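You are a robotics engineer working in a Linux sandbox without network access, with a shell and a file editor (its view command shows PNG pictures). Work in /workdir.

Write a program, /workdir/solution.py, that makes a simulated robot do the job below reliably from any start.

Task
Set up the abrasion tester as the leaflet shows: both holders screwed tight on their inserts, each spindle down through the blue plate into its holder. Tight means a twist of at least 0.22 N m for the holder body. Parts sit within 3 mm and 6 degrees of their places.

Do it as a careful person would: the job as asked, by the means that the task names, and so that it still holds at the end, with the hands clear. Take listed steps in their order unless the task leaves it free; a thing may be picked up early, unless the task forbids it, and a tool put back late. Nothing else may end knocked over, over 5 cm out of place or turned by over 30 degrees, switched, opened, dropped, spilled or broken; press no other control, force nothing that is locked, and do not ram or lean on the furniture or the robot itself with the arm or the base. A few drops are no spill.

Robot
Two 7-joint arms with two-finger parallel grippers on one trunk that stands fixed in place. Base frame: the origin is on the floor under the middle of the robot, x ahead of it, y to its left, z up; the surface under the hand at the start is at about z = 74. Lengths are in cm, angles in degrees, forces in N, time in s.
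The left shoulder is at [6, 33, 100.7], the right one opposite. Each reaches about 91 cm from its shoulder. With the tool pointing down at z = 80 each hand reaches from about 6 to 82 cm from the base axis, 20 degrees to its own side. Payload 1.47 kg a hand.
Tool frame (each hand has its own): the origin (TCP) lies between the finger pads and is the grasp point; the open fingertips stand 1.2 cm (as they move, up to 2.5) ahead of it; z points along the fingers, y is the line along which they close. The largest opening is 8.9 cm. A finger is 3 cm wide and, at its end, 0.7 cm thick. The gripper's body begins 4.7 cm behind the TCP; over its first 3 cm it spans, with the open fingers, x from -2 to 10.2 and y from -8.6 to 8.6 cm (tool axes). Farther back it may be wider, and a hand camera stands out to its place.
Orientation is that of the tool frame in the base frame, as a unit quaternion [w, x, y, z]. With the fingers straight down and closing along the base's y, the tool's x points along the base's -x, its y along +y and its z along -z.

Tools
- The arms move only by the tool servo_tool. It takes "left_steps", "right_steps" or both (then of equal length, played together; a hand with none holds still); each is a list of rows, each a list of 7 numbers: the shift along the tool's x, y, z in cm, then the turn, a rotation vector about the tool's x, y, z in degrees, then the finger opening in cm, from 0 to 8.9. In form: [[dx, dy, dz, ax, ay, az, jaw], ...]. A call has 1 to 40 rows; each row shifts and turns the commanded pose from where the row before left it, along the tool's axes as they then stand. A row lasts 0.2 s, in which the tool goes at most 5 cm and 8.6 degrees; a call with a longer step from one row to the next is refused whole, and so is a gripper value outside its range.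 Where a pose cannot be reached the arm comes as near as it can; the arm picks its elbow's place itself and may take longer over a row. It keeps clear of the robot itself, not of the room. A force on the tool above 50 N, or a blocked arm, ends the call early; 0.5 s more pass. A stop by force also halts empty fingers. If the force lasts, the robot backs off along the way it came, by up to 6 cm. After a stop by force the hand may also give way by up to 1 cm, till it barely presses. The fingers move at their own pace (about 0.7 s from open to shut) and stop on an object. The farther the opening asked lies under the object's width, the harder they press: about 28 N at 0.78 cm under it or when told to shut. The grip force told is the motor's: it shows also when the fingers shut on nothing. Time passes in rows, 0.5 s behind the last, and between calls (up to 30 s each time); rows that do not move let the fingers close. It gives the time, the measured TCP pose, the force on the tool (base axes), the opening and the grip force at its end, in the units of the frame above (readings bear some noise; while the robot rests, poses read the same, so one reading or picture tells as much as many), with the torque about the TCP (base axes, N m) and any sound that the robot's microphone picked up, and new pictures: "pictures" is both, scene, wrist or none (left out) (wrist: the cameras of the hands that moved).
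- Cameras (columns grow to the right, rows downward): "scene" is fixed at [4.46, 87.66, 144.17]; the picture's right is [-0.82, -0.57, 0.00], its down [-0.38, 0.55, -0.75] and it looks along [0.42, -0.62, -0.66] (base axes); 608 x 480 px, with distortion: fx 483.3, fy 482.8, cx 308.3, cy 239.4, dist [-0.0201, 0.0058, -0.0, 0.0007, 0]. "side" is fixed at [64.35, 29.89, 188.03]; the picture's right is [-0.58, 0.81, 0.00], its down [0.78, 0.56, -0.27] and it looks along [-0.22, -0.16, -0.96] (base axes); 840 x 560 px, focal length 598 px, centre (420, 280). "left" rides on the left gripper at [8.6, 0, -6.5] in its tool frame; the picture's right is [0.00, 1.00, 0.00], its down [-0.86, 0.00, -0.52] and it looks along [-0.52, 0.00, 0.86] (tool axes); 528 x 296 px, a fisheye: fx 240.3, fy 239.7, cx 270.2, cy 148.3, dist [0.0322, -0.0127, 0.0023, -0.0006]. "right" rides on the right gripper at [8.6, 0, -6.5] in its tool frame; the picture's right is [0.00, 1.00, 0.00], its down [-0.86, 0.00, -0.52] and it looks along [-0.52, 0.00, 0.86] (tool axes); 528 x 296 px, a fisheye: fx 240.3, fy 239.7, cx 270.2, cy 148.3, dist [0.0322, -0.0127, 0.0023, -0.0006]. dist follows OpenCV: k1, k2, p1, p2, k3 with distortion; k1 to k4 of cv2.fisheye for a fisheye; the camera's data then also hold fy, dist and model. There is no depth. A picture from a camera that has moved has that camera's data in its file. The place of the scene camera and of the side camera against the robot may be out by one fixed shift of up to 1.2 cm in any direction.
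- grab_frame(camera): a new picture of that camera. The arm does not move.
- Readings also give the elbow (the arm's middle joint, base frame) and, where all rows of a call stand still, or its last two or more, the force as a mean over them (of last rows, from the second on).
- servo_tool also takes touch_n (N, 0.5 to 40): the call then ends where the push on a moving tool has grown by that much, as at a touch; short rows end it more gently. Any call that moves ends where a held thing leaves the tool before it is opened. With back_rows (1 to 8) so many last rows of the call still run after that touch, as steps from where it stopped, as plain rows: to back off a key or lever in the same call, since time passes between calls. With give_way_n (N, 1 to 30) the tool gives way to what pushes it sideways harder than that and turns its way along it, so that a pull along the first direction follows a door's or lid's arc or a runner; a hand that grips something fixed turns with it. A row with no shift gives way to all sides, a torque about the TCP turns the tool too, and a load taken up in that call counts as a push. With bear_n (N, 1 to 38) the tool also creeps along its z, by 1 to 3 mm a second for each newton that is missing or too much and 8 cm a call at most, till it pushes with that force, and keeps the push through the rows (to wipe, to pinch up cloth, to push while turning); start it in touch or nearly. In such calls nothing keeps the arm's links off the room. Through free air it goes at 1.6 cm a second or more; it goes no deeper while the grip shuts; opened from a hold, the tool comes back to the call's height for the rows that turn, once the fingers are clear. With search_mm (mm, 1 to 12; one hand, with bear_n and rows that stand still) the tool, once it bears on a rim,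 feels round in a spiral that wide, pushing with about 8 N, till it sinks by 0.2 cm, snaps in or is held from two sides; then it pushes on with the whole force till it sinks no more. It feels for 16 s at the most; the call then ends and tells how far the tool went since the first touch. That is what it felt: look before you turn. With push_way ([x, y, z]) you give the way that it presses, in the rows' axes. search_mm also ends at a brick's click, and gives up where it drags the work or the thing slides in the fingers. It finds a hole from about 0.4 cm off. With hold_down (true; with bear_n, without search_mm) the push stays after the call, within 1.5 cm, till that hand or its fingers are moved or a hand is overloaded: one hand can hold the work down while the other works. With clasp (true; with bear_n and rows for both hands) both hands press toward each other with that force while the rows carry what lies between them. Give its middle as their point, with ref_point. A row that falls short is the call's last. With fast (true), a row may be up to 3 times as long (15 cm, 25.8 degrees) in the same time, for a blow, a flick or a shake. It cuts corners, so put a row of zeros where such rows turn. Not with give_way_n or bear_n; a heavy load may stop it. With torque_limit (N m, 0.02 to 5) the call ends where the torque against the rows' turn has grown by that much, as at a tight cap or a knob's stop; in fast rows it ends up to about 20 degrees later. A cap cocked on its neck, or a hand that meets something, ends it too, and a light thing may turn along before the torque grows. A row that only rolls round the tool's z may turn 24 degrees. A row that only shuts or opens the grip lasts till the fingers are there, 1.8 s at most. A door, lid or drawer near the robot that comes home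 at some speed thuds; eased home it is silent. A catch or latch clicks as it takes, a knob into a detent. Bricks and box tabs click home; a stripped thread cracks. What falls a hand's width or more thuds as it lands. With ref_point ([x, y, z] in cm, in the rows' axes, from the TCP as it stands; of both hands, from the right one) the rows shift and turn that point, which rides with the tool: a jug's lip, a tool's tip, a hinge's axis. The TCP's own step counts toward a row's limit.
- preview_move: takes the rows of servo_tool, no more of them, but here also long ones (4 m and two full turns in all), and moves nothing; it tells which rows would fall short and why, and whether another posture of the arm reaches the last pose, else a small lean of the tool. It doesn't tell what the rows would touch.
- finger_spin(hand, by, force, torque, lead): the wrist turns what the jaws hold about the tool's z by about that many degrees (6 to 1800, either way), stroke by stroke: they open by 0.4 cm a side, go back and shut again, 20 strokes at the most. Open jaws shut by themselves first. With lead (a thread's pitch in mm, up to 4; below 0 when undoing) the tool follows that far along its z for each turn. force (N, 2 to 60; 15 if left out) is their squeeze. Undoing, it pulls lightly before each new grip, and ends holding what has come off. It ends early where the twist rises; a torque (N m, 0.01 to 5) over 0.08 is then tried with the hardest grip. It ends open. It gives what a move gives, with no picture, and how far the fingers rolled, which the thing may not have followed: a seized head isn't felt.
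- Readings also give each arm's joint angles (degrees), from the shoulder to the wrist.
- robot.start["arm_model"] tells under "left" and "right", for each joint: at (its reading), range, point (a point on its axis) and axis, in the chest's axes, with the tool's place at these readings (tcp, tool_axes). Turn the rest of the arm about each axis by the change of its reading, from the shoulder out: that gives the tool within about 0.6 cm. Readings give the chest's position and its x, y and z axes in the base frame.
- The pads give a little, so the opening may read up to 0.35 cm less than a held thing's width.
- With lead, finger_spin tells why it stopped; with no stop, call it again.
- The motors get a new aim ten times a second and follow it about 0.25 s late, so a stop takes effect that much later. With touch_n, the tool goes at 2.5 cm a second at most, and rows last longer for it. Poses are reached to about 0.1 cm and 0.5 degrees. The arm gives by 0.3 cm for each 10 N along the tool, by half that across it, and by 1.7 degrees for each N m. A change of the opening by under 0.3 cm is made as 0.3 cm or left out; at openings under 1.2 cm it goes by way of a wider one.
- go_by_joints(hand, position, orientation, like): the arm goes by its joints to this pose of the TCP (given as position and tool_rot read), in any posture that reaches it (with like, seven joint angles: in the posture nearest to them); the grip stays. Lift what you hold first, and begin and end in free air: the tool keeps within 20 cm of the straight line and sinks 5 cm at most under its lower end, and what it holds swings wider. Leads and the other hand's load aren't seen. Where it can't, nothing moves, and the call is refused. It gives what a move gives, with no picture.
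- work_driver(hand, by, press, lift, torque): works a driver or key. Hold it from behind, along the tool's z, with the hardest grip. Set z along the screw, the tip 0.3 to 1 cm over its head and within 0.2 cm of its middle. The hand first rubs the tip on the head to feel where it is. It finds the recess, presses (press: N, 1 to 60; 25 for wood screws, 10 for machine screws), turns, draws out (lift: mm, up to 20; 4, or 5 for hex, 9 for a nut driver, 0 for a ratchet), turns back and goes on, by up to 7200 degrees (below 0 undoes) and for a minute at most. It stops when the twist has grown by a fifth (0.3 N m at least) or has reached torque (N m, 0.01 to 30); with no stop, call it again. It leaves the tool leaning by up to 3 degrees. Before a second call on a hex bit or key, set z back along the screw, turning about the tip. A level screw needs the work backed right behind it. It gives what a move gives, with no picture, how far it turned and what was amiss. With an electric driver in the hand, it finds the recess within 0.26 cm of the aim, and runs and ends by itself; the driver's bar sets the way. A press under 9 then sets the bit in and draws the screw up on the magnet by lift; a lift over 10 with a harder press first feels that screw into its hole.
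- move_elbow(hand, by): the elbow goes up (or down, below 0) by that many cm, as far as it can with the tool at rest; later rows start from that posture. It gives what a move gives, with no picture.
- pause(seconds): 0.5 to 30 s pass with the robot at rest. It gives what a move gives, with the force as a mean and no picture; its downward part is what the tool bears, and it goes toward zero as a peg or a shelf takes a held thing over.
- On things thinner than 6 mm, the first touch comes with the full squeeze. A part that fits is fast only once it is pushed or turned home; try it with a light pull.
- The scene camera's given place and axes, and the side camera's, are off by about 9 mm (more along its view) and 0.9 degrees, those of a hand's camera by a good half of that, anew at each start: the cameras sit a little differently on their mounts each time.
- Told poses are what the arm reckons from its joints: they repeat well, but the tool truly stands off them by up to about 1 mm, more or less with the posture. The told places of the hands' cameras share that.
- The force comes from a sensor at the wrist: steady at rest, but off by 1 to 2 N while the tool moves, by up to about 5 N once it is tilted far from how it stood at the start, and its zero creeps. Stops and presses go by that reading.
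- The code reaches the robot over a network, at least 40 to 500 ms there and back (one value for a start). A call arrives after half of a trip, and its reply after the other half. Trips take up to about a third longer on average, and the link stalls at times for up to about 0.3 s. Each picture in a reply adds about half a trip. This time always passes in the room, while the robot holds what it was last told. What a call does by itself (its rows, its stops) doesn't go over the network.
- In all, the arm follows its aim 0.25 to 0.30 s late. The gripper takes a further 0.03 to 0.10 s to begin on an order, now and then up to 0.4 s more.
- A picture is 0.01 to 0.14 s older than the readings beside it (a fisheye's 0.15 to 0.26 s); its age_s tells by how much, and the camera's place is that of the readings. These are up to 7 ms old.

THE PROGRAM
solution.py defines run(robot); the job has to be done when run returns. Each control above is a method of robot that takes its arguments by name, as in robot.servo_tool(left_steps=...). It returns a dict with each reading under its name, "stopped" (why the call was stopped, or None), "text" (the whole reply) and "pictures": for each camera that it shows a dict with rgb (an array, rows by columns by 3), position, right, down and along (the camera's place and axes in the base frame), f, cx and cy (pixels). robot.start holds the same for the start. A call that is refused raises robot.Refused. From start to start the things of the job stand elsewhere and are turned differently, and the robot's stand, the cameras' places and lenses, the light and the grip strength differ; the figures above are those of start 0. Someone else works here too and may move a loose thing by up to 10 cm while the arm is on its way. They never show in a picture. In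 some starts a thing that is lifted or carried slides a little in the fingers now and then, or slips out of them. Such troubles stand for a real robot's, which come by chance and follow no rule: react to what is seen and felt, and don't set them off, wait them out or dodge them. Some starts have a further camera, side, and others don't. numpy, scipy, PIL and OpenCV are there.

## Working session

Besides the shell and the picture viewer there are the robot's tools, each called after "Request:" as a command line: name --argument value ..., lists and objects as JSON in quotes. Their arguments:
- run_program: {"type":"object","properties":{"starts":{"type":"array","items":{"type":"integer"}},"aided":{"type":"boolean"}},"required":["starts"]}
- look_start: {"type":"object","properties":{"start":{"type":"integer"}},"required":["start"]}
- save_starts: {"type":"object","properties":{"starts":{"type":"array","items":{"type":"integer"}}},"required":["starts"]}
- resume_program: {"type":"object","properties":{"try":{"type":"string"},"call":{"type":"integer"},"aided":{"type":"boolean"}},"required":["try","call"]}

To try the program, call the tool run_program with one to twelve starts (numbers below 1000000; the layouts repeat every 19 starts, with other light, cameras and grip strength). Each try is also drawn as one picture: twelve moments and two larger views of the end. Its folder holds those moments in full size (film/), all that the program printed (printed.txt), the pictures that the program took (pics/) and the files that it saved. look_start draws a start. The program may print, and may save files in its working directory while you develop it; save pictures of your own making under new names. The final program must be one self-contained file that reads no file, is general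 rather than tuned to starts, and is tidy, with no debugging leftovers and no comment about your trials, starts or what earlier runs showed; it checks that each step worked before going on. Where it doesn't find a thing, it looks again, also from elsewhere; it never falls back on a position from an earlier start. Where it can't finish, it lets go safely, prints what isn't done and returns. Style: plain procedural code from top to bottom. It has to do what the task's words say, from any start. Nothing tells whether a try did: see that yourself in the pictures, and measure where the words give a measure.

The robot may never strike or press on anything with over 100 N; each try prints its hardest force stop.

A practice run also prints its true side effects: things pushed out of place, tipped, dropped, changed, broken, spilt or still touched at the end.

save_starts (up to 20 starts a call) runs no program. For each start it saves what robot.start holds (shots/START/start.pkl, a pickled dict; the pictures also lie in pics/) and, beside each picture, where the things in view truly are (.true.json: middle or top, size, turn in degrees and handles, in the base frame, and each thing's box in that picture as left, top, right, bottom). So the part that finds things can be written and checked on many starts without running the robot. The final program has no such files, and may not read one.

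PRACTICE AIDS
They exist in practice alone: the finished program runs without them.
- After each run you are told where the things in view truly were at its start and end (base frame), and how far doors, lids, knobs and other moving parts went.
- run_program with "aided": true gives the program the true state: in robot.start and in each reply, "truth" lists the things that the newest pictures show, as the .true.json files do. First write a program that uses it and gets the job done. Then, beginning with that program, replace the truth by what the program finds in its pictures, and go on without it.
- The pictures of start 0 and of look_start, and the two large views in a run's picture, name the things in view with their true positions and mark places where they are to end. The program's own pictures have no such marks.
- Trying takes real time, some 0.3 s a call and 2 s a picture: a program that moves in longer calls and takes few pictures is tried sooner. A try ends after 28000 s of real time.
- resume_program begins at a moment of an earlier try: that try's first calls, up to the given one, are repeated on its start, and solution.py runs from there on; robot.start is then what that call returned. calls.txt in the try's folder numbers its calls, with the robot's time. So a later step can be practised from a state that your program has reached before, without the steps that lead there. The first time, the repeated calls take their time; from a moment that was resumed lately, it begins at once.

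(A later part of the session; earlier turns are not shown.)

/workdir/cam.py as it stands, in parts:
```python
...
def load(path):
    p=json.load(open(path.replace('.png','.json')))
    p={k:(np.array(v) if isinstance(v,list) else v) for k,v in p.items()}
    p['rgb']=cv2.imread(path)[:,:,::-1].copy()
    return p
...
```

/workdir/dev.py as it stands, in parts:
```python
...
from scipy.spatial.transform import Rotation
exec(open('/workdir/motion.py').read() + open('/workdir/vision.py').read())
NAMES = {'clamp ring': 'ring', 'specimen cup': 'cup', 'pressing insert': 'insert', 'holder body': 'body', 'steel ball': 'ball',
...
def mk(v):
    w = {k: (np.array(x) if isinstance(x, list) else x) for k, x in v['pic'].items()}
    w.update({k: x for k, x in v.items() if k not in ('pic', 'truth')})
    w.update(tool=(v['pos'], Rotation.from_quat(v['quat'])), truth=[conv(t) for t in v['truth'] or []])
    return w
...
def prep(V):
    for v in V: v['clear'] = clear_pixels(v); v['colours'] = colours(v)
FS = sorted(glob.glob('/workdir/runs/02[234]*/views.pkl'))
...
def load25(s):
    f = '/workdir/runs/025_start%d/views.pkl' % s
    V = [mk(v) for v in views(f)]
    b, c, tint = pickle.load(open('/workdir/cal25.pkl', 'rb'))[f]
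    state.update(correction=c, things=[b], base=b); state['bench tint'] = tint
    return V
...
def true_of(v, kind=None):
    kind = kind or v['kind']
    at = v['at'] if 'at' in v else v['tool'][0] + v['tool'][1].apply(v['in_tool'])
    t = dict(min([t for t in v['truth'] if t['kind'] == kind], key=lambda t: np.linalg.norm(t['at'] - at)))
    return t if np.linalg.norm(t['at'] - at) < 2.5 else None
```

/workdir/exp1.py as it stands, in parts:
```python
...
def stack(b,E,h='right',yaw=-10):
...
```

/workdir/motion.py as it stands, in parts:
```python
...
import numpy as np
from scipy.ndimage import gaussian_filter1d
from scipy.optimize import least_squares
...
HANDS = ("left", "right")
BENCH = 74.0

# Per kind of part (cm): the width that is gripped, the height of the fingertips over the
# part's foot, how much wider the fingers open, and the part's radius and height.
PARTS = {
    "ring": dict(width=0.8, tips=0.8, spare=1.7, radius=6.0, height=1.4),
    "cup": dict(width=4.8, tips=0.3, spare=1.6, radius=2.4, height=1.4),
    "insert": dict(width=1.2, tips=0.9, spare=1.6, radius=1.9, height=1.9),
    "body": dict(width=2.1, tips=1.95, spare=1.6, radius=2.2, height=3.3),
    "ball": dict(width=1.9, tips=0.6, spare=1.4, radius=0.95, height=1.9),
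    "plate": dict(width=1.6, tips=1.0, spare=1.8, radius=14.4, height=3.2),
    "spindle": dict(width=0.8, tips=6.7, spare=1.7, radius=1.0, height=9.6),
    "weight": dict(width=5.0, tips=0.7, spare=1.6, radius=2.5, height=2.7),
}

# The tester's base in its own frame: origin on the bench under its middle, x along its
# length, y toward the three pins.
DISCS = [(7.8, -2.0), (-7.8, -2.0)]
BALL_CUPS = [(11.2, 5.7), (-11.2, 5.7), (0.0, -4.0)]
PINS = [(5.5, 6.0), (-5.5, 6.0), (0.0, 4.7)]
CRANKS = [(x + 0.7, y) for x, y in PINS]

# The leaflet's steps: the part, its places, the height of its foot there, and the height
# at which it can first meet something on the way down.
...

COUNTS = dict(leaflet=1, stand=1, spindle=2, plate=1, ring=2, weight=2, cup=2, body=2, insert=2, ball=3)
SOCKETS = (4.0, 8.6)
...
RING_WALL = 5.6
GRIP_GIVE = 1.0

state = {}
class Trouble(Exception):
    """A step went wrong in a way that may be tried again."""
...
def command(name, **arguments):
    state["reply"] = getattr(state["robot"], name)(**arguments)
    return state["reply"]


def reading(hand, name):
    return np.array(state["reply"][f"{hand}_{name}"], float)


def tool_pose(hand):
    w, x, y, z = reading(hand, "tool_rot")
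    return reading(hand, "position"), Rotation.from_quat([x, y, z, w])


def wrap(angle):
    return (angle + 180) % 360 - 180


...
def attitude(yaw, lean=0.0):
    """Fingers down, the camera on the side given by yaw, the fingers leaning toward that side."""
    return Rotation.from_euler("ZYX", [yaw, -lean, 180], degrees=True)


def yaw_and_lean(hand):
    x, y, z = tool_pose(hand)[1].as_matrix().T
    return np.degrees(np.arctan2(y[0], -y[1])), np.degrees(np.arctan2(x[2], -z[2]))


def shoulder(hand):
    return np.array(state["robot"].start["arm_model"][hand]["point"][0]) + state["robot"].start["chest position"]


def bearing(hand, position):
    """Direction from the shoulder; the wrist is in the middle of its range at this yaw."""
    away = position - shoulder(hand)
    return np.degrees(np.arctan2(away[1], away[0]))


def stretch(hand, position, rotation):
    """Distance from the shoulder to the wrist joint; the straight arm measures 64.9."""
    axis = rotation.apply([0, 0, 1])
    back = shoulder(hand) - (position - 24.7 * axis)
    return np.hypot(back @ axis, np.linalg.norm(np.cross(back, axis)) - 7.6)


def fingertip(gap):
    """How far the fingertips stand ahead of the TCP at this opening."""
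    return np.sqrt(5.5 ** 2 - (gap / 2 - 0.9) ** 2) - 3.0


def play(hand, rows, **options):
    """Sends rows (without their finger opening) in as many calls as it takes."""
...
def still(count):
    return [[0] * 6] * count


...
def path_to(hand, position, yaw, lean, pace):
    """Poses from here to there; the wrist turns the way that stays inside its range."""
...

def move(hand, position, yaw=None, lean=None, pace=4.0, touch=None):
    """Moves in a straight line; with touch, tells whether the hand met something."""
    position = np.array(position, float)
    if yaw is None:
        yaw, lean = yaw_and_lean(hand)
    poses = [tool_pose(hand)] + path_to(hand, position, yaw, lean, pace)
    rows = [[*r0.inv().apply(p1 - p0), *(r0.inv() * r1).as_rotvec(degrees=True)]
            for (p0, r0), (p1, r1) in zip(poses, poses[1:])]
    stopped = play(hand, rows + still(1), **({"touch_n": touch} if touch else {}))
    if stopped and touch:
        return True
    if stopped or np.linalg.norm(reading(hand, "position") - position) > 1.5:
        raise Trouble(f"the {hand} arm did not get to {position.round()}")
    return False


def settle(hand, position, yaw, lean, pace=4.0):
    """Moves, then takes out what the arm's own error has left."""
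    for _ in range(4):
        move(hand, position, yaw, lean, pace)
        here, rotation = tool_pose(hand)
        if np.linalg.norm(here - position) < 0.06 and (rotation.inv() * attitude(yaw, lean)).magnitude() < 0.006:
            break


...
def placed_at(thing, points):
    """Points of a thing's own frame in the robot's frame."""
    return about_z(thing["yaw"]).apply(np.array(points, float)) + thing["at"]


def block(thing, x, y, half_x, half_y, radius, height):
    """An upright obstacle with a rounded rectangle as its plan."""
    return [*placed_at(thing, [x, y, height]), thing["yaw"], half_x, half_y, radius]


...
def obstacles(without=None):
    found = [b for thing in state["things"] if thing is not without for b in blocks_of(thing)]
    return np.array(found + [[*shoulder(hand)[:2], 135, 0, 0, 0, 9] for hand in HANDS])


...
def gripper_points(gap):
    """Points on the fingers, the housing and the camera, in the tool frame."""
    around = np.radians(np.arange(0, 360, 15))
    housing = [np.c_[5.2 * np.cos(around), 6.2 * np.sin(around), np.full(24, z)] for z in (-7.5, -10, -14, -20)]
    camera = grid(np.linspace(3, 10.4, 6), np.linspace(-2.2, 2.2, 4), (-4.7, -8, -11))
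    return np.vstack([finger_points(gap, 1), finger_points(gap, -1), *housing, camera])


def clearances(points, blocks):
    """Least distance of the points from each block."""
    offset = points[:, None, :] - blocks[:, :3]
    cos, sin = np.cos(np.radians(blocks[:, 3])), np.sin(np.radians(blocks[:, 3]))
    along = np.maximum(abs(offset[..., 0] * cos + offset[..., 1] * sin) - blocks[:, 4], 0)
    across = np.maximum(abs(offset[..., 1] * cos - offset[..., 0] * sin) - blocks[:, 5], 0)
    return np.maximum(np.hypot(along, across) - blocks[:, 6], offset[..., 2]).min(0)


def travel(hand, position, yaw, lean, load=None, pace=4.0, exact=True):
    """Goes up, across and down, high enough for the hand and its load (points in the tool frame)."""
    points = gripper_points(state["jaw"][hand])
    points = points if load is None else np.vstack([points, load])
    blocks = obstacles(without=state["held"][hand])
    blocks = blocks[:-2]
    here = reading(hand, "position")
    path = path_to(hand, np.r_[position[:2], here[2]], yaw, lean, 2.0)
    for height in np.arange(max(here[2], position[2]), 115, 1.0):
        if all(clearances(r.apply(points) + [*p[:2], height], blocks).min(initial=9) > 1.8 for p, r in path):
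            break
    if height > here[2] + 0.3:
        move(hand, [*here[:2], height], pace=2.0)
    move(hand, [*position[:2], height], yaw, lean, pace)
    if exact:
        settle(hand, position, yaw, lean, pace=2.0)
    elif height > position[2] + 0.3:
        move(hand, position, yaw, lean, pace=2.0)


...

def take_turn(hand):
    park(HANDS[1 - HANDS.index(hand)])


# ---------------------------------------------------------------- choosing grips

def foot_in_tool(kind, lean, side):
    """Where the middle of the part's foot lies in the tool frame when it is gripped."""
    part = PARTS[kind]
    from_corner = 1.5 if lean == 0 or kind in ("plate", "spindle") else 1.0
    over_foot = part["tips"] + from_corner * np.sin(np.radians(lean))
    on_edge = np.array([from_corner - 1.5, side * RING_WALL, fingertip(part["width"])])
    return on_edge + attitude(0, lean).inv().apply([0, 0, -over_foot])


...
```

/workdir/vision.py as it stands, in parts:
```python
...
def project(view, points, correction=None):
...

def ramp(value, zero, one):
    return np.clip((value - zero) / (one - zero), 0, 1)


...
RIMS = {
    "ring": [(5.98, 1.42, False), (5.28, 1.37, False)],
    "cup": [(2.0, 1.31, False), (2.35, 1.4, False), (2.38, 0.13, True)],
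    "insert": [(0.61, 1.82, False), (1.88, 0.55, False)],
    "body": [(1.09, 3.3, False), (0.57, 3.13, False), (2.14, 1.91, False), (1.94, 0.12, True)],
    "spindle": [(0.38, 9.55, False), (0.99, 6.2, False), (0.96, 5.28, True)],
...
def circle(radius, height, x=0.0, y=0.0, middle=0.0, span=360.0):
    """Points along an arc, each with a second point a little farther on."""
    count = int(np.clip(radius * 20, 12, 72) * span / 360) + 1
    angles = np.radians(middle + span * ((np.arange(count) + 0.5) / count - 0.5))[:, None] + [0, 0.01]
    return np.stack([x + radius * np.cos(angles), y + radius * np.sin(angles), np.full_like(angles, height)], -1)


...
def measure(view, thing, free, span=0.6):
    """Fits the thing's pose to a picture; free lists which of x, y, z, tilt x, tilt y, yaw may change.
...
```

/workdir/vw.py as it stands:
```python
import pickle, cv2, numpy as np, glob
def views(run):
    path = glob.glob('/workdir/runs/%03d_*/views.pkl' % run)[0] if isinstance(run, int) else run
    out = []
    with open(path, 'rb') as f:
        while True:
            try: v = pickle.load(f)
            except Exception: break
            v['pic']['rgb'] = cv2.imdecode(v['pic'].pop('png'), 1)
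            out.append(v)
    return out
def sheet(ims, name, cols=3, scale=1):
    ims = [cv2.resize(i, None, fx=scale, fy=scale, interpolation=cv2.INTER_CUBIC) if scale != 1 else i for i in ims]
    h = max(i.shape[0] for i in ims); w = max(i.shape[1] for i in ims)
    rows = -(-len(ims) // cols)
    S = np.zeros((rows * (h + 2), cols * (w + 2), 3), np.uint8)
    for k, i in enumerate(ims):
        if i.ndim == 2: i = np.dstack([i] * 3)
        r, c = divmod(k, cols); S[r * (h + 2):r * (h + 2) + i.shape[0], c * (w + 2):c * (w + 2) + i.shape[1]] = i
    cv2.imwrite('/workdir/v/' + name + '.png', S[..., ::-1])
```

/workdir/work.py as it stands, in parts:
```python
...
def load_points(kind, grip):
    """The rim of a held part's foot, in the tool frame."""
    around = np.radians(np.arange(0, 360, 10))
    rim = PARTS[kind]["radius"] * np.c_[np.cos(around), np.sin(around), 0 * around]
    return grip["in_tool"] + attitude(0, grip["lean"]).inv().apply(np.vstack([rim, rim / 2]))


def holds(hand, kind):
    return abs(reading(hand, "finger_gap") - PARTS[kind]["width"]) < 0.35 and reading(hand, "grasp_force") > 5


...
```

```bash
cd /workdir && python - <<'E'
s = open('vision.py').read()
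s = s.replace('''def ramp(value''', '''def hide(view, thing):
    """Marks the pixels that a held round part covers."""
    for radius, _, _ in RIMS.get(thing["kind"], [(0.95, 0, False)])[:1 if thing["kind"] == "ring" else None]:
        pass


def ramp(value''') if 0 else s
open('vision.py', 'w').write(s)
E
cat > u7.py <<'E'
from dev import *
np.set_printoptions(precision=2, suppress=True, linewidth=200)
rng = np.random.default_rng(0)
REF = dict(ring='base', cup='base', insert='cup', body='cup', ball='base', spindle='plate', weight='plate')
def without(view, thing):
    part = PARTS[thing['kind']]
    rims = np.stack([circle(part['radius'] + .15, z)[:, 0] for z in (0, part['height'])], 1) + thing['at']
    px = project(view, rims).round().astype(np.int32)
    clear = view['clear'].copy()
    for piece in (zip(px, np.roll(px, 1, 0)) if thing['kind'] == 'ring' else [px]):
        hull = cv2.convexHull(np.vstack(piece))
        cv2.fillConvexPoly(clear, hull, 0); cv2.polylines(clear, [hull], True, 0, 5)
    return dict(view, clear=clear)
R = {}
for s in (38, 39, 40, 41, 44, 45, 47, 48, 50, 51, 53):
    V = load25(s); e0 = None
    for v in V:
        if v['tag'] not in ('near', 'high', 'held') or not true_of(v): continue
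        prep([v]); t = true_of(v); k = t['kind']; inv = v['tool'][1].inv()
        t['at'] = t['centre'] - [0, 0, PARTS[k]['height'] / 2]
        if v['tag'] == 'near':
            if k != 'spindle' and t['at'][2] < 74.3: t['at'][2] = 74
            e0 = inv.apply(measure(v, t, [0, 1])['at'] - t['at']); continue
        if v['tag'] == 'held' and t['at'][2] < 76: continue
        g = dict(t, at=t['at'] + v['tool'][1].apply(e0) + [0, 0, rng.uniform(0, .8)])
        m = measure(v, g, [2] if k not in ('ring', 'plate') else [0, 1, 2, 3, 4], 1.0)
        row = [m['at'][2] - t['at'][2], m['share'], np.linalg.norm(m['tilt']) - t['tilt']]
        if k in REF:
            ref = dict(min([x for x in v['truth'] if x['kind'] == REF[k]], key=lambda x: np.linalg.norm(x['at'] - t['at'])))
            if REF[k] == 'base': ref = state['base']
            if REF[k] == 'plate' and ref['tilt'] > 1: continue
            g = dict(ref, at=ref['at'] + [*rng.uniform(-.2, .2, 2), 0])
            r = measure(without(v, m), g, [0, 1], 0.4)
            e = inv.apply(r['at'] - ref['at'])
            row += [r['share'], *e[:2], *(e - e0)[:2]]
        else: row += [0] * 5
        R.setdefault((k, v['tag']), []).append(row)
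for k, r in R.items():
    r = np.array(r); print(k, len(r), 'dz', r[:, 0].mean().round(2), abs(r[:, 0]).max().round(2), 'sh %.2f' % r[:, 1].min(), 'tilt %.1f' % abs(r[:, 2]).max(), '| ref sh %.2f' % r[:, 3].min(), 'abs', r[:, 4:6].mean(0), r[:, 4:6].std(0), 'rel', r[:, 6:].mean(0), r[:, 6:].std(0))
E
python u7.py
```

```text
('ring', 'high') 15 dz 0.24 0.73 sh 0.39 tilt 4.5 | ref sh 0.62 abs [-0.01  0.04] [0.04 0.05] rel [-0.01 -0.  ] [0.05 0.04]
('ring', 'held') 16 dz 0.25 0.77 sh 0.43 tilt 8.2 | ref sh 0.54 abs [-0.02  0.06] [0.04 0.06] rel [-0.02  0.02] [0.06 0.05]
('cup', 'high') 9 dz 0.04 0.27 sh 0.33 tilt 1.0 | ref sh 0.71 abs [-0.    0.01] [0.04 0.03] rel [0.01 0.02] [0.1  0.06]
('cup', 'held') 9 dz 0.17 0.43 sh 0.39 tilt 0.0 | ref sh 0.67 abs [-0.03  0.04] [0.05 0.05] rel [-0.02  0.05] [0.12 0.06]
('insert', 'high') 8 dz 0.16 0.25 sh 0.25 tilt 1.0 | ref sh 0.86 abs [ 0.02 -0.01] [0.06 0.07] rel [-0.02 -0.  ] [0.04 0.06]
('insert', 'held') 8 dz -0.02 0.51 sh 0.40 tilt 1.0 | ref sh 0.81 abs [-0.03 -0.01] [0.05 0.07] rel [-0.07  0.  ] [0.05 0.06]
('body', 'high') 2 dz 0.06 0.07 sh 0.67 tilt 0.0 | ref sh 0.84 abs [ 0.02 -0.01] [0.05 0.  ] rel [ 0.02 -0.02] [0.05 0.04]
('body', 'held') 2 dz 0.04 0.07 sh 0.78 tilt 0.0 | ref sh 0.75 abs [-0.03  0.02] [0.06 0.01] rel [-0.03  0.  ] [0.06 0.03]
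('ball', 'high') 5 dz 0.12 1.29 sh 0.41 tilt 1.0 | ref sh 0.82 abs [-0.04  0.04] [0.06 0.04] rel [0.06 0.05] [0.07 0.07]
('ball', 'held') 5 dz -0.06 0.79 sh 0.45 tilt 1.0 | ref sh 0.77 abs [-0.07  0.04] [0.05 0.02] rel [0.04 0.05] [0.07 0.03]
('plate', 'high') 2 dz 0.17 0.28 sh 0.42 tilt 1.7 | ref sh 0.00 abs [0. 0.] [0. 0.] rel [0. 0.] [0. 0.]
('plate', 'held') 2 dz 0.09 0.12 sh 0.80 tilt 0.3 | ref sh 0.00 abs [0. 0.] [0. 0.] rel [0. 0.] [0. 0.]
('spindle', 'high') 2 dz -0.07 0.17 sh 0.40 tilt 0.0 | ref sh 0.86 abs [ 0.05 -0.04] [0.03 0.  ] rel [0.09 0.03] [0.05 0.03]
('spindle', 'held') 2 dz -0.04 0.12 sh 0.35 tilt 0.0 | ref sh 0.75 abs [ 0.02 -0.01] [0.05 0.  ] rel [0.06 0.05] [0.03 0.02]
('weight', 'high') 2 dz -0.01 0.04 sh 0.75 tilt 1.0 | ref sh 0.72 abs [ 0.03 -0.06] [0.04 0.03] rel [ 0.09 -0.03] [0.01 0.01]
('weight', 'held') 2 dz -0.03 0.07 sh 0.79 tilt 0.0 | ref sh 0.71 abs [ 0.01 -0.03] [0.05 0.02] rel [ 0.07 -0.  ] [0.02 0.02]
```

```bash
cd /workdir && mkdir -p old && cp motion.py vision.py survey.py work.py aided.py old/ && python - <<'E'
s = open('motion.py').read()
a = s.index('# Per kind of part'); b = s.index('# The tester\'s base in its own')
s = s[:a] + '''# Per kind of part (cm): the width that is gripped, the height of the fingertips over the
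# part's foot, how much wider the fingers open, and the part's radius and height.
PARTS = {
    "ring": dict(width=0.8, tips=0.2, spare=1.7, radius=6.0, height=1.4),
    "cup": dict(width=4.8, tips=0.2, spare=1.6, radius=2.4, height=1.4),
    "insert": dict(width=1.2, tips=0.75, spare=1.6, radius=1.9, height=1.9),
    "body": dict(width=2.1, tips=2.05, spare=1.6, radius=2.2, height=3.3),
    "ball": dict(width=1.9, tips=0.25, spare=1.4, radius=0.95, height=1.9),
    "plate": dict(width=1.6, tips=0.8, spare=1.8, radius=14.4, height=3.2),
    "spindle": dict(width=0.8, tips=6.7, spare=1.7, radius=1.0, height=9.6),
    "weight": dict(width=5.0, tips=0.3, spare=1.6, radius=2.5, height=2.7),
}

''' + s[b:]
a = s.index("# The leaflet's steps"); b = s.index('COUNTS =')
s = s[:a] + '''BUSHINGS = [(7.8, -2.9), (-7.8, -2.9)]

# The leaflet's steps: the part, the thing that it goes on, its places in that thing's frame, and
# three heights over the bench: of its foot in place, of the first thing that the foot can meet
# on the way down, and of a ledge that the fingertips cannot pass.
STEPS = [
    ("ring", "base", DISCS, 3.4, 5.5, 4.8),
    ("cup", "base", DISCS, 4.8, 4.8, 0),
    ("insert", "cup", [(0, 0)], 5.1, 6.2, 6.35),
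    ("body", "cup", [(0, 0)], 5.9, 7.0, 0),
    ("ball", "base", BALL_CUPS, 7.65, 8.4, 8.45),
    ("plate", "base", [(0, 0.9)], 9.6, 10.8, 0),
    ("spindle", "plate", BUSHINGS, 7.7, 12.2, 0),
    ("weight", "plate", BUSHINGS, 13.85, 17.3, 0),
]

''' + s[b:]
s = s.replace("CRANKS = [(x + 0.7, y) for x, y in PINS]\n\nBUSH", "CRANKS = [(x + 0.7, y) for x, y in PINS]\nBUSH")
s = s.replace("from scipy.ndimage import gaussian_filter1d", "from scipy.ndimage import gaussian_filter1d, maximum_filter1d")
s = s.replace("GRIP_GIVE = 1.0\n", "HANDLE_LENGTH = 5.2\nGRIP_GIVE = 1.0\n")

a = s.index('def move(hand'); b = s.index('def settle(')
s = s[:a] + '''def holds(hand, width):
    return abs(reading(hand, "finger_gap") - width) < 0.35 and reading(hand, "grasp_force") > 5


def follow(hand, poses, touch=None):
    """Takes the hand through these poses; with touch, tells whether it met something."""
    rows = [[*r0.inv().apply(p1 - p0), *(r0.inv() * r1).as_rotvec(degrees=True)]
            for (p0, r0), (p1, r1) in zip([tool_pose(hand)] + poses, poses)]
    stopped = play(hand, rows + still(1), **({"touch_n": touch} if touch else {}))
    thing, position = state["held"][hand], reading(hand, "position")
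    if thing and not holds(hand, thing["grip"]["width"]):
        state["held"][hand] = None
        thing["at"] = np.r_[position[:2], BENCH]
        raise Trouble(f"the {thing['kind']} slipped out")
    if stopped and touch:
        return True
    if stopped or np.linalg.norm(position - poses[-1][0]) > 1.0:
        raise Trouble(f"the {hand} arm did not get to {poses[-1][0].round()}")
    return False


def move(hand, position, yaw=None, lean=None, pace=4.0, touch=None):
    """Moves in a straight line, by pace (cm) a row."""
    if yaw is None:
        yaw, lean = yaw_and_lean(hand)
    return follow(hand, path_to(hand, np.array(position, float), yaw, lean, pace), touch)


def rise(hand, by, pace=2.0):
    move(hand, reading(hand, "position") + [0, 0, by], pace=pace)


''' + s[b:]
s = s.replace('''    for _ in range(4):
        move(hand, position, yaw, lean, pace)
        here, rotation = tool_pose(hand)
        if np.linalg.norm(here - position) < 0.06 and (rotation.inv() * attitude(yaw, lean)).magnitude() < 0.006:
            break
''', '''    for _ in range(4):
        here, rotation = tool_pose(hand)
        if np.linalg.norm(here - position) < 0.06 and (rotation.inv() * attitude(yaw, lean)).magnitude() < 0.006:
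            break
        move(hand, position, yaw, lean, pace)
''')

a = s.index('def travel('); b = s.index('def take_turn')
s = s[:a] + '''def height_to_clear(points, blocks, margin):
    """How far the points have to be raised to pass the blocks."""
    near = distances_in_plan(points, blocks) < margin
    return np.max(blocks[:, 2] - points[:, 2:] + margin, where=near, initial=-np.inf)


def upright(start, height, rotation):
    """Poses straight up or down from a place, and a short rest at the end."""
    count = int(abs(height - start[2]) / 2) + 1
    return [(np.r_[start[:2], z], rotation) for z in [*np.linspace(start[2], height, count + 1)[1:], height]]


def travel(hand, position, yaw, lean, pace=4.0):
    """Goes up, across and down, clear of all things; a load is carried no higher than it has to be."""
    thing, (here, rotation) = state["held"][hand], tool_pose(hand)
    points = gripper_points(state["jaw"][hand])
    points = np.vstack([points, load_points(thing)]) if thing else points
    blocks = obstacles(without=thing)[:-len(HANDS)]
    path = [(here, rotation)] + path_to(hand, np.r_[position[:2], here[2]], yaw, lean, pace)
    heights = np.array([height_to_clear(r.apply(points) + [*p[:2], 0], blocks, 1.8) for p, r in path])
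    heights = np.maximum(heights, here[2] if thing else max(here[2], position[2]))
    heights[-1] = max(heights[-1], position[2])
    heights = maximum_filter1d(heights, 3)
    heights = np.minimum(np.maximum.accumulate(heights), np.maximum.accumulate(heights[::-1])[::-1])
    heights = np.max(heights - 2.5 * abs(np.arange(len(path))[:, None] - np.arange(len(path))), axis=1)
    across = [(np.r_[p[:2], height], r) for (p, r), height in zip(path[1:], heights[1:])]
    follow(hand, upright(here, heights[0], rotation) + across + across[-1:])
    if abs(reading(hand, "joint angles")[2]) > 25:
        command("move_elbow", hand=hand, by=30)
    if abs(reading(hand, "position")[2] - position[2]) > 0.5:
        move(hand, position, yaw, lean, pace=2.0)


def elbow_astray(hand):
    return abs(reading(hand, "joint angles")[2]) > 50


def park(hand):
    """Takes the hand to its own side of the bench, out of the other arm's way, with the elbow up."""
    spot = shoulder(hand) + [24, 30 if hand == "left" else -30, 2]
    if np.linalg.norm(reading(hand, "position") - spot) > 3:
        travel(hand, spot, bearing(hand, spot), 0)
    if abs(reading(hand, "joint angles")[2]) > 20:
        x, y, z, w = attitude(bearing(hand, spot)).as_quat().tolist()
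        command("go_by_joints", hand=hand, position=spot.tolist(), orientation=[w, x, y, z], like=PARKED_JOINTS)


''' + s[b:]
s = s.replace('''    park(HANDS[1 - HANDS.index(hand)])
''', '''    park(HANDS[1 - HANDS.index(hand)])
    if elbow_astray(hand):
        park(hand)
''')
s = s.replace("HANDLE_LENGTH =", "PARKED_JOINTS = [-51, -20, 0, 120, 0, 80, 0]\nHANDLE_LENGTH =")
s = s.replace('''def clearances(points, blocks):
    """Least distance of the points from each block."""
    offset = points[:, None, :] - blocks[:, :3]
''', '''def load_points(thing):
    """The rim of a held part's foot, in the tool frame."""
    around = np.radians(np.arange(0, 360, 10))
    rim = PARTS[thing["kind"]]["radius"] * np.c_[np.cos(around), np.sin(around), 0 * around]
    return thing["grip"]["in_tool"] + attitude(0, thing["grip"]["lean"]).inv().apply(np.vstack([rim, rim / 2]))


def distances_in_plan(points, blocks):
    offset = points[:, None, :2] - blocks[:, :2]
''').replace('''    return np.maximum(np.hypot(along, across) - blocks[:, 6], offset[..., 2]).min(0)
''', '''    return np.hypot(along, across) - blocks[:, 6]


def clearances(points, blocks):
    """Least distance of the points from each block."""
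    return np.maximum(distances_in_plan(points, blocks), points[:, 2:] - blocks[:, 2]).min(0)
''')

a = s.index('def foot_in_tool')
s = s[:a] + '''def foot_in_tool(kind, width, lean, side):
    """Where the middle of the part's foot lies in the tool frame when it is gripped."""
    from_corner = 1.5 if lean == 0 or kind in ("plate", "spindle") else 1.0
    over_foot = PARTS[kind]["tips"] + from_corner * np.sin(np.radians(lean))
    on_edge = np.array([from_corner - 1.5, side * RING_WALL, fingertip(width)])
    return on_edge + attitude(0, lean).inv().apply([0, 0, -over_foot])


def pose_cost(hand, foot, yaw, lean, in_tool, points, blocks):
    """How awkward it is to hold a part with its foot at this place; infinite if it cannot be done."""
    rotation = attitude(yaw, lean)
    position = foot - rotation.apply(in_tool)
    reach = [stretch(hand, position + [0, 0, up], rotation) for up in (0, 14)]
    turn = abs(wrap(yaw - bearing(hand, position)))
    if max(reach) > 63.5 or min(reach) < 17 or turn > 150:
        return np.inf
    points = rotation.apply(points) + position
    gaps = clearances(points, blocks[blocks[:, 2] > points[:, 2].min()])
    if gaps.min() < 0.2:
        return np.inf
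    failed = sum(3 / (1 + (wrap(yaw - tried) / 40) ** 2) for arm, place, tried in state["misses"]
                 if arm == hand and np.linalg.norm(place - foot) < 3)
    return (3 * np.sum(np.maximum(1.5 - gaps, 0) ** 2) + 0.4 * max(max(reach) - 59, 0)
            + 0.2 * max(28 - min(reach), 0) + (turn / 150) ** 4 + turn / 600 + failed)


def ways_to_hold(thing):
    """The width between the fingers, the side on which a ring lies, and the yaws that will do."""
    around = np.arange(0, 360, 10)
    if thing["kind"] == "plate":
        return [(PARTS["plate"]["width"], 0, thing["yaw"] + np.array([0, 180])), (HANDLE_LENGTH, 0, thing["yaw"] + np.array([90, 270]))]
    return [(PARTS[thing["kind"]]["width"], side, around) for side in ((1, -1) if thing["kind"] == "ring" else (0,))]


def best_grip(thing, goal):
    """The hand, lean and yaws with which the thing is best taken from where it is to the goal."""
    kind = thing["kind"]
    blocks = obstacles(without=thing)
    at_goal = blocks[np.hypot(*(blocks[:, :2] - goal["at"][:2]).T) > 1]
    at_start = blocks[np.hypot(*(blocks[:, :2] - thing["at"][:2]).T) > 1]
    best = dict(cost=np.inf)
    for lean, hand, (width, side, yaws) in itertools.product((0, 12, 20, 28, 36), HANDS, ways_to_hold(thing)):
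        handicap = (lean / 10) ** 1.5 + 5 * (width == HANDLE_LENGTH)
        if handicap > best["cost"]:
            continue
        in_tool = foot_in_tool(kind, width, lean, side)
        points = np.vstack([gripper_points(width + extra) for extra in (0, PARTS[kind]["spare"])])
        later = yaws + goal["yaw"] - thing["yaw"] if kind == "plate" else yaws
        taking = np.array([pose_cost(hand, thing["at"], yaw, lean, in_tool, points, at_start) for yaw in yaws])
        if np.isinf(taking.min()):
            continue
        leaving = np.array([pose_cost(hand, release_point(kind, goal), yaw, lean, in_tool, points, at_goal) for yaw in later])
        first, second = [np.argmin(taking + leaving)] * 2 if kind == "plate" else (taking.argmin(), leaving.argmin())
        cost = handicap + taking[first] + leaving[second]
        if cost < best["cost"]:
            best = dict(cost=cost, hand=hand, lean=lean, width=width, in_tool=in_tool, take_yaw=yaws[first], leave_yaw=later[second])
    return best


def release_point(kind, goal):
    """Where the part's foot is when the fingers let go: in its place, or as deep as the ledge lets them."""
    return np.r_[goal["at"][:2], max(goal["at"][2], goal["ledge"] - PARTS[kind]["tips"])]
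'''
open('motion.py', 'w').write(s)

s = open('vision.py').read()
s = s.replace('''def ramp(value''', '''def behind(view, thing):
    """The view without the pixels that this round part covers."""
    part = PARTS[thing["kind"]]
    rims = np.stack([circle(part["radius"] + 0.15, z)[:, 0] for z in (0, part["height"])], 1) + thing["at"]
    pixels = project(view, rims).round().astype(np.int32)
    clear = view["clear"].copy()
    for piece in zip(pixels, np.roll(pixels, 1, 0)) if thing["kind"] == "ring" else [pixels]:
        hull = cv2.convexHull(np.vstack(piece))
        cv2.polylines(cv2.fillConvexPoly(clear, hull, 0), [hull], True, 0, 5)
    return dict(view, clear=clear)


def ramp(value''')
open('vision.py', 'w').write(s)
E
cat > u8.py <<'E'
from dev import *
import json
class Rb: pass
exec(open('survey.py').read())
from collections import Counter
C = Counter()
for f in FS:
    V = [mk(v) for v in views(f)[:1]]
    T = V[0]['truth']
    rb = Rb(); rb.start = pickle.load(open('shots/0/start.pkl', 'rb')); 
    state.update(robot=rb, things=T, misses=[])
    base = [t for t in T if t['kind'] == 'base'][0]
    line_ = []
    for kind, guide, places, foot, entry, ledge in STEPS:
        places = DISCS if guide != 'base' else places
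        loose = [t for t in T if t['kind'] == kind]
        goals = [dict(at=placed_at(base, [x, y, foot]), yaw=base['yaw'], ledge=74 + ledge) for x, y in places]
        G = {(i, j): best_grip(t, g) for i, t in enumerate(loose) for j, g in enumerate(goals)}
        p = min(itertools.permutations(range(len(goals)), len(loose)), key=lambda p: sum(min(G[i, j]['cost'], 50) for i, j in enumerate(p)))
        for i, j in enumerate(p):
            g = G[i, j]; loose[i].update(at=goals[j]['at'], yaw=base['yaw'])
            if g['cost'] > 3 or g['lean'] > 12: line_.append('%s:%s%s/%.0f' % (kind, g.get('hand', '-')[0], g.get('lean'), g['cost']) + ('L' if g.get('width') == 5.2 else ''))
    print(f[14:25], ' '.join(line_))
E
time python u8.py
```

```text
022_start8/ 
023_start19 spindle:l28/6
023_start20 cup:r20/15 insert:r28/5 ball:l20/4 plate:l12/8L spindle:l36/8 spindle:r28/6 weight:l20/3
023_start21 cup:l12/5
023_start22 plate:l0/3 spindle:r20/3 weight:r20/3
023_start23 spindle:r28/6
023_start24 plate:l0/3 spindle:r20/3 weight:r36/8
024_start25 
024_start26 weight:r20/4
024_start28 
024_start29 plate:l12/4 spindle:r20/4
024_start30 
024_start31 body:r20/3 ball:r28/13 plate:l12/5 spindle:l28/6 spindle:r20/4
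024_start32 ball:r20/3
024_start33 
024_start34 
024_start35 plate:l0/3 spindle:r20/3
024_start36 
024_start37 
real	1m1.041s
user	1m0.201s
sys	0m0.249s
```

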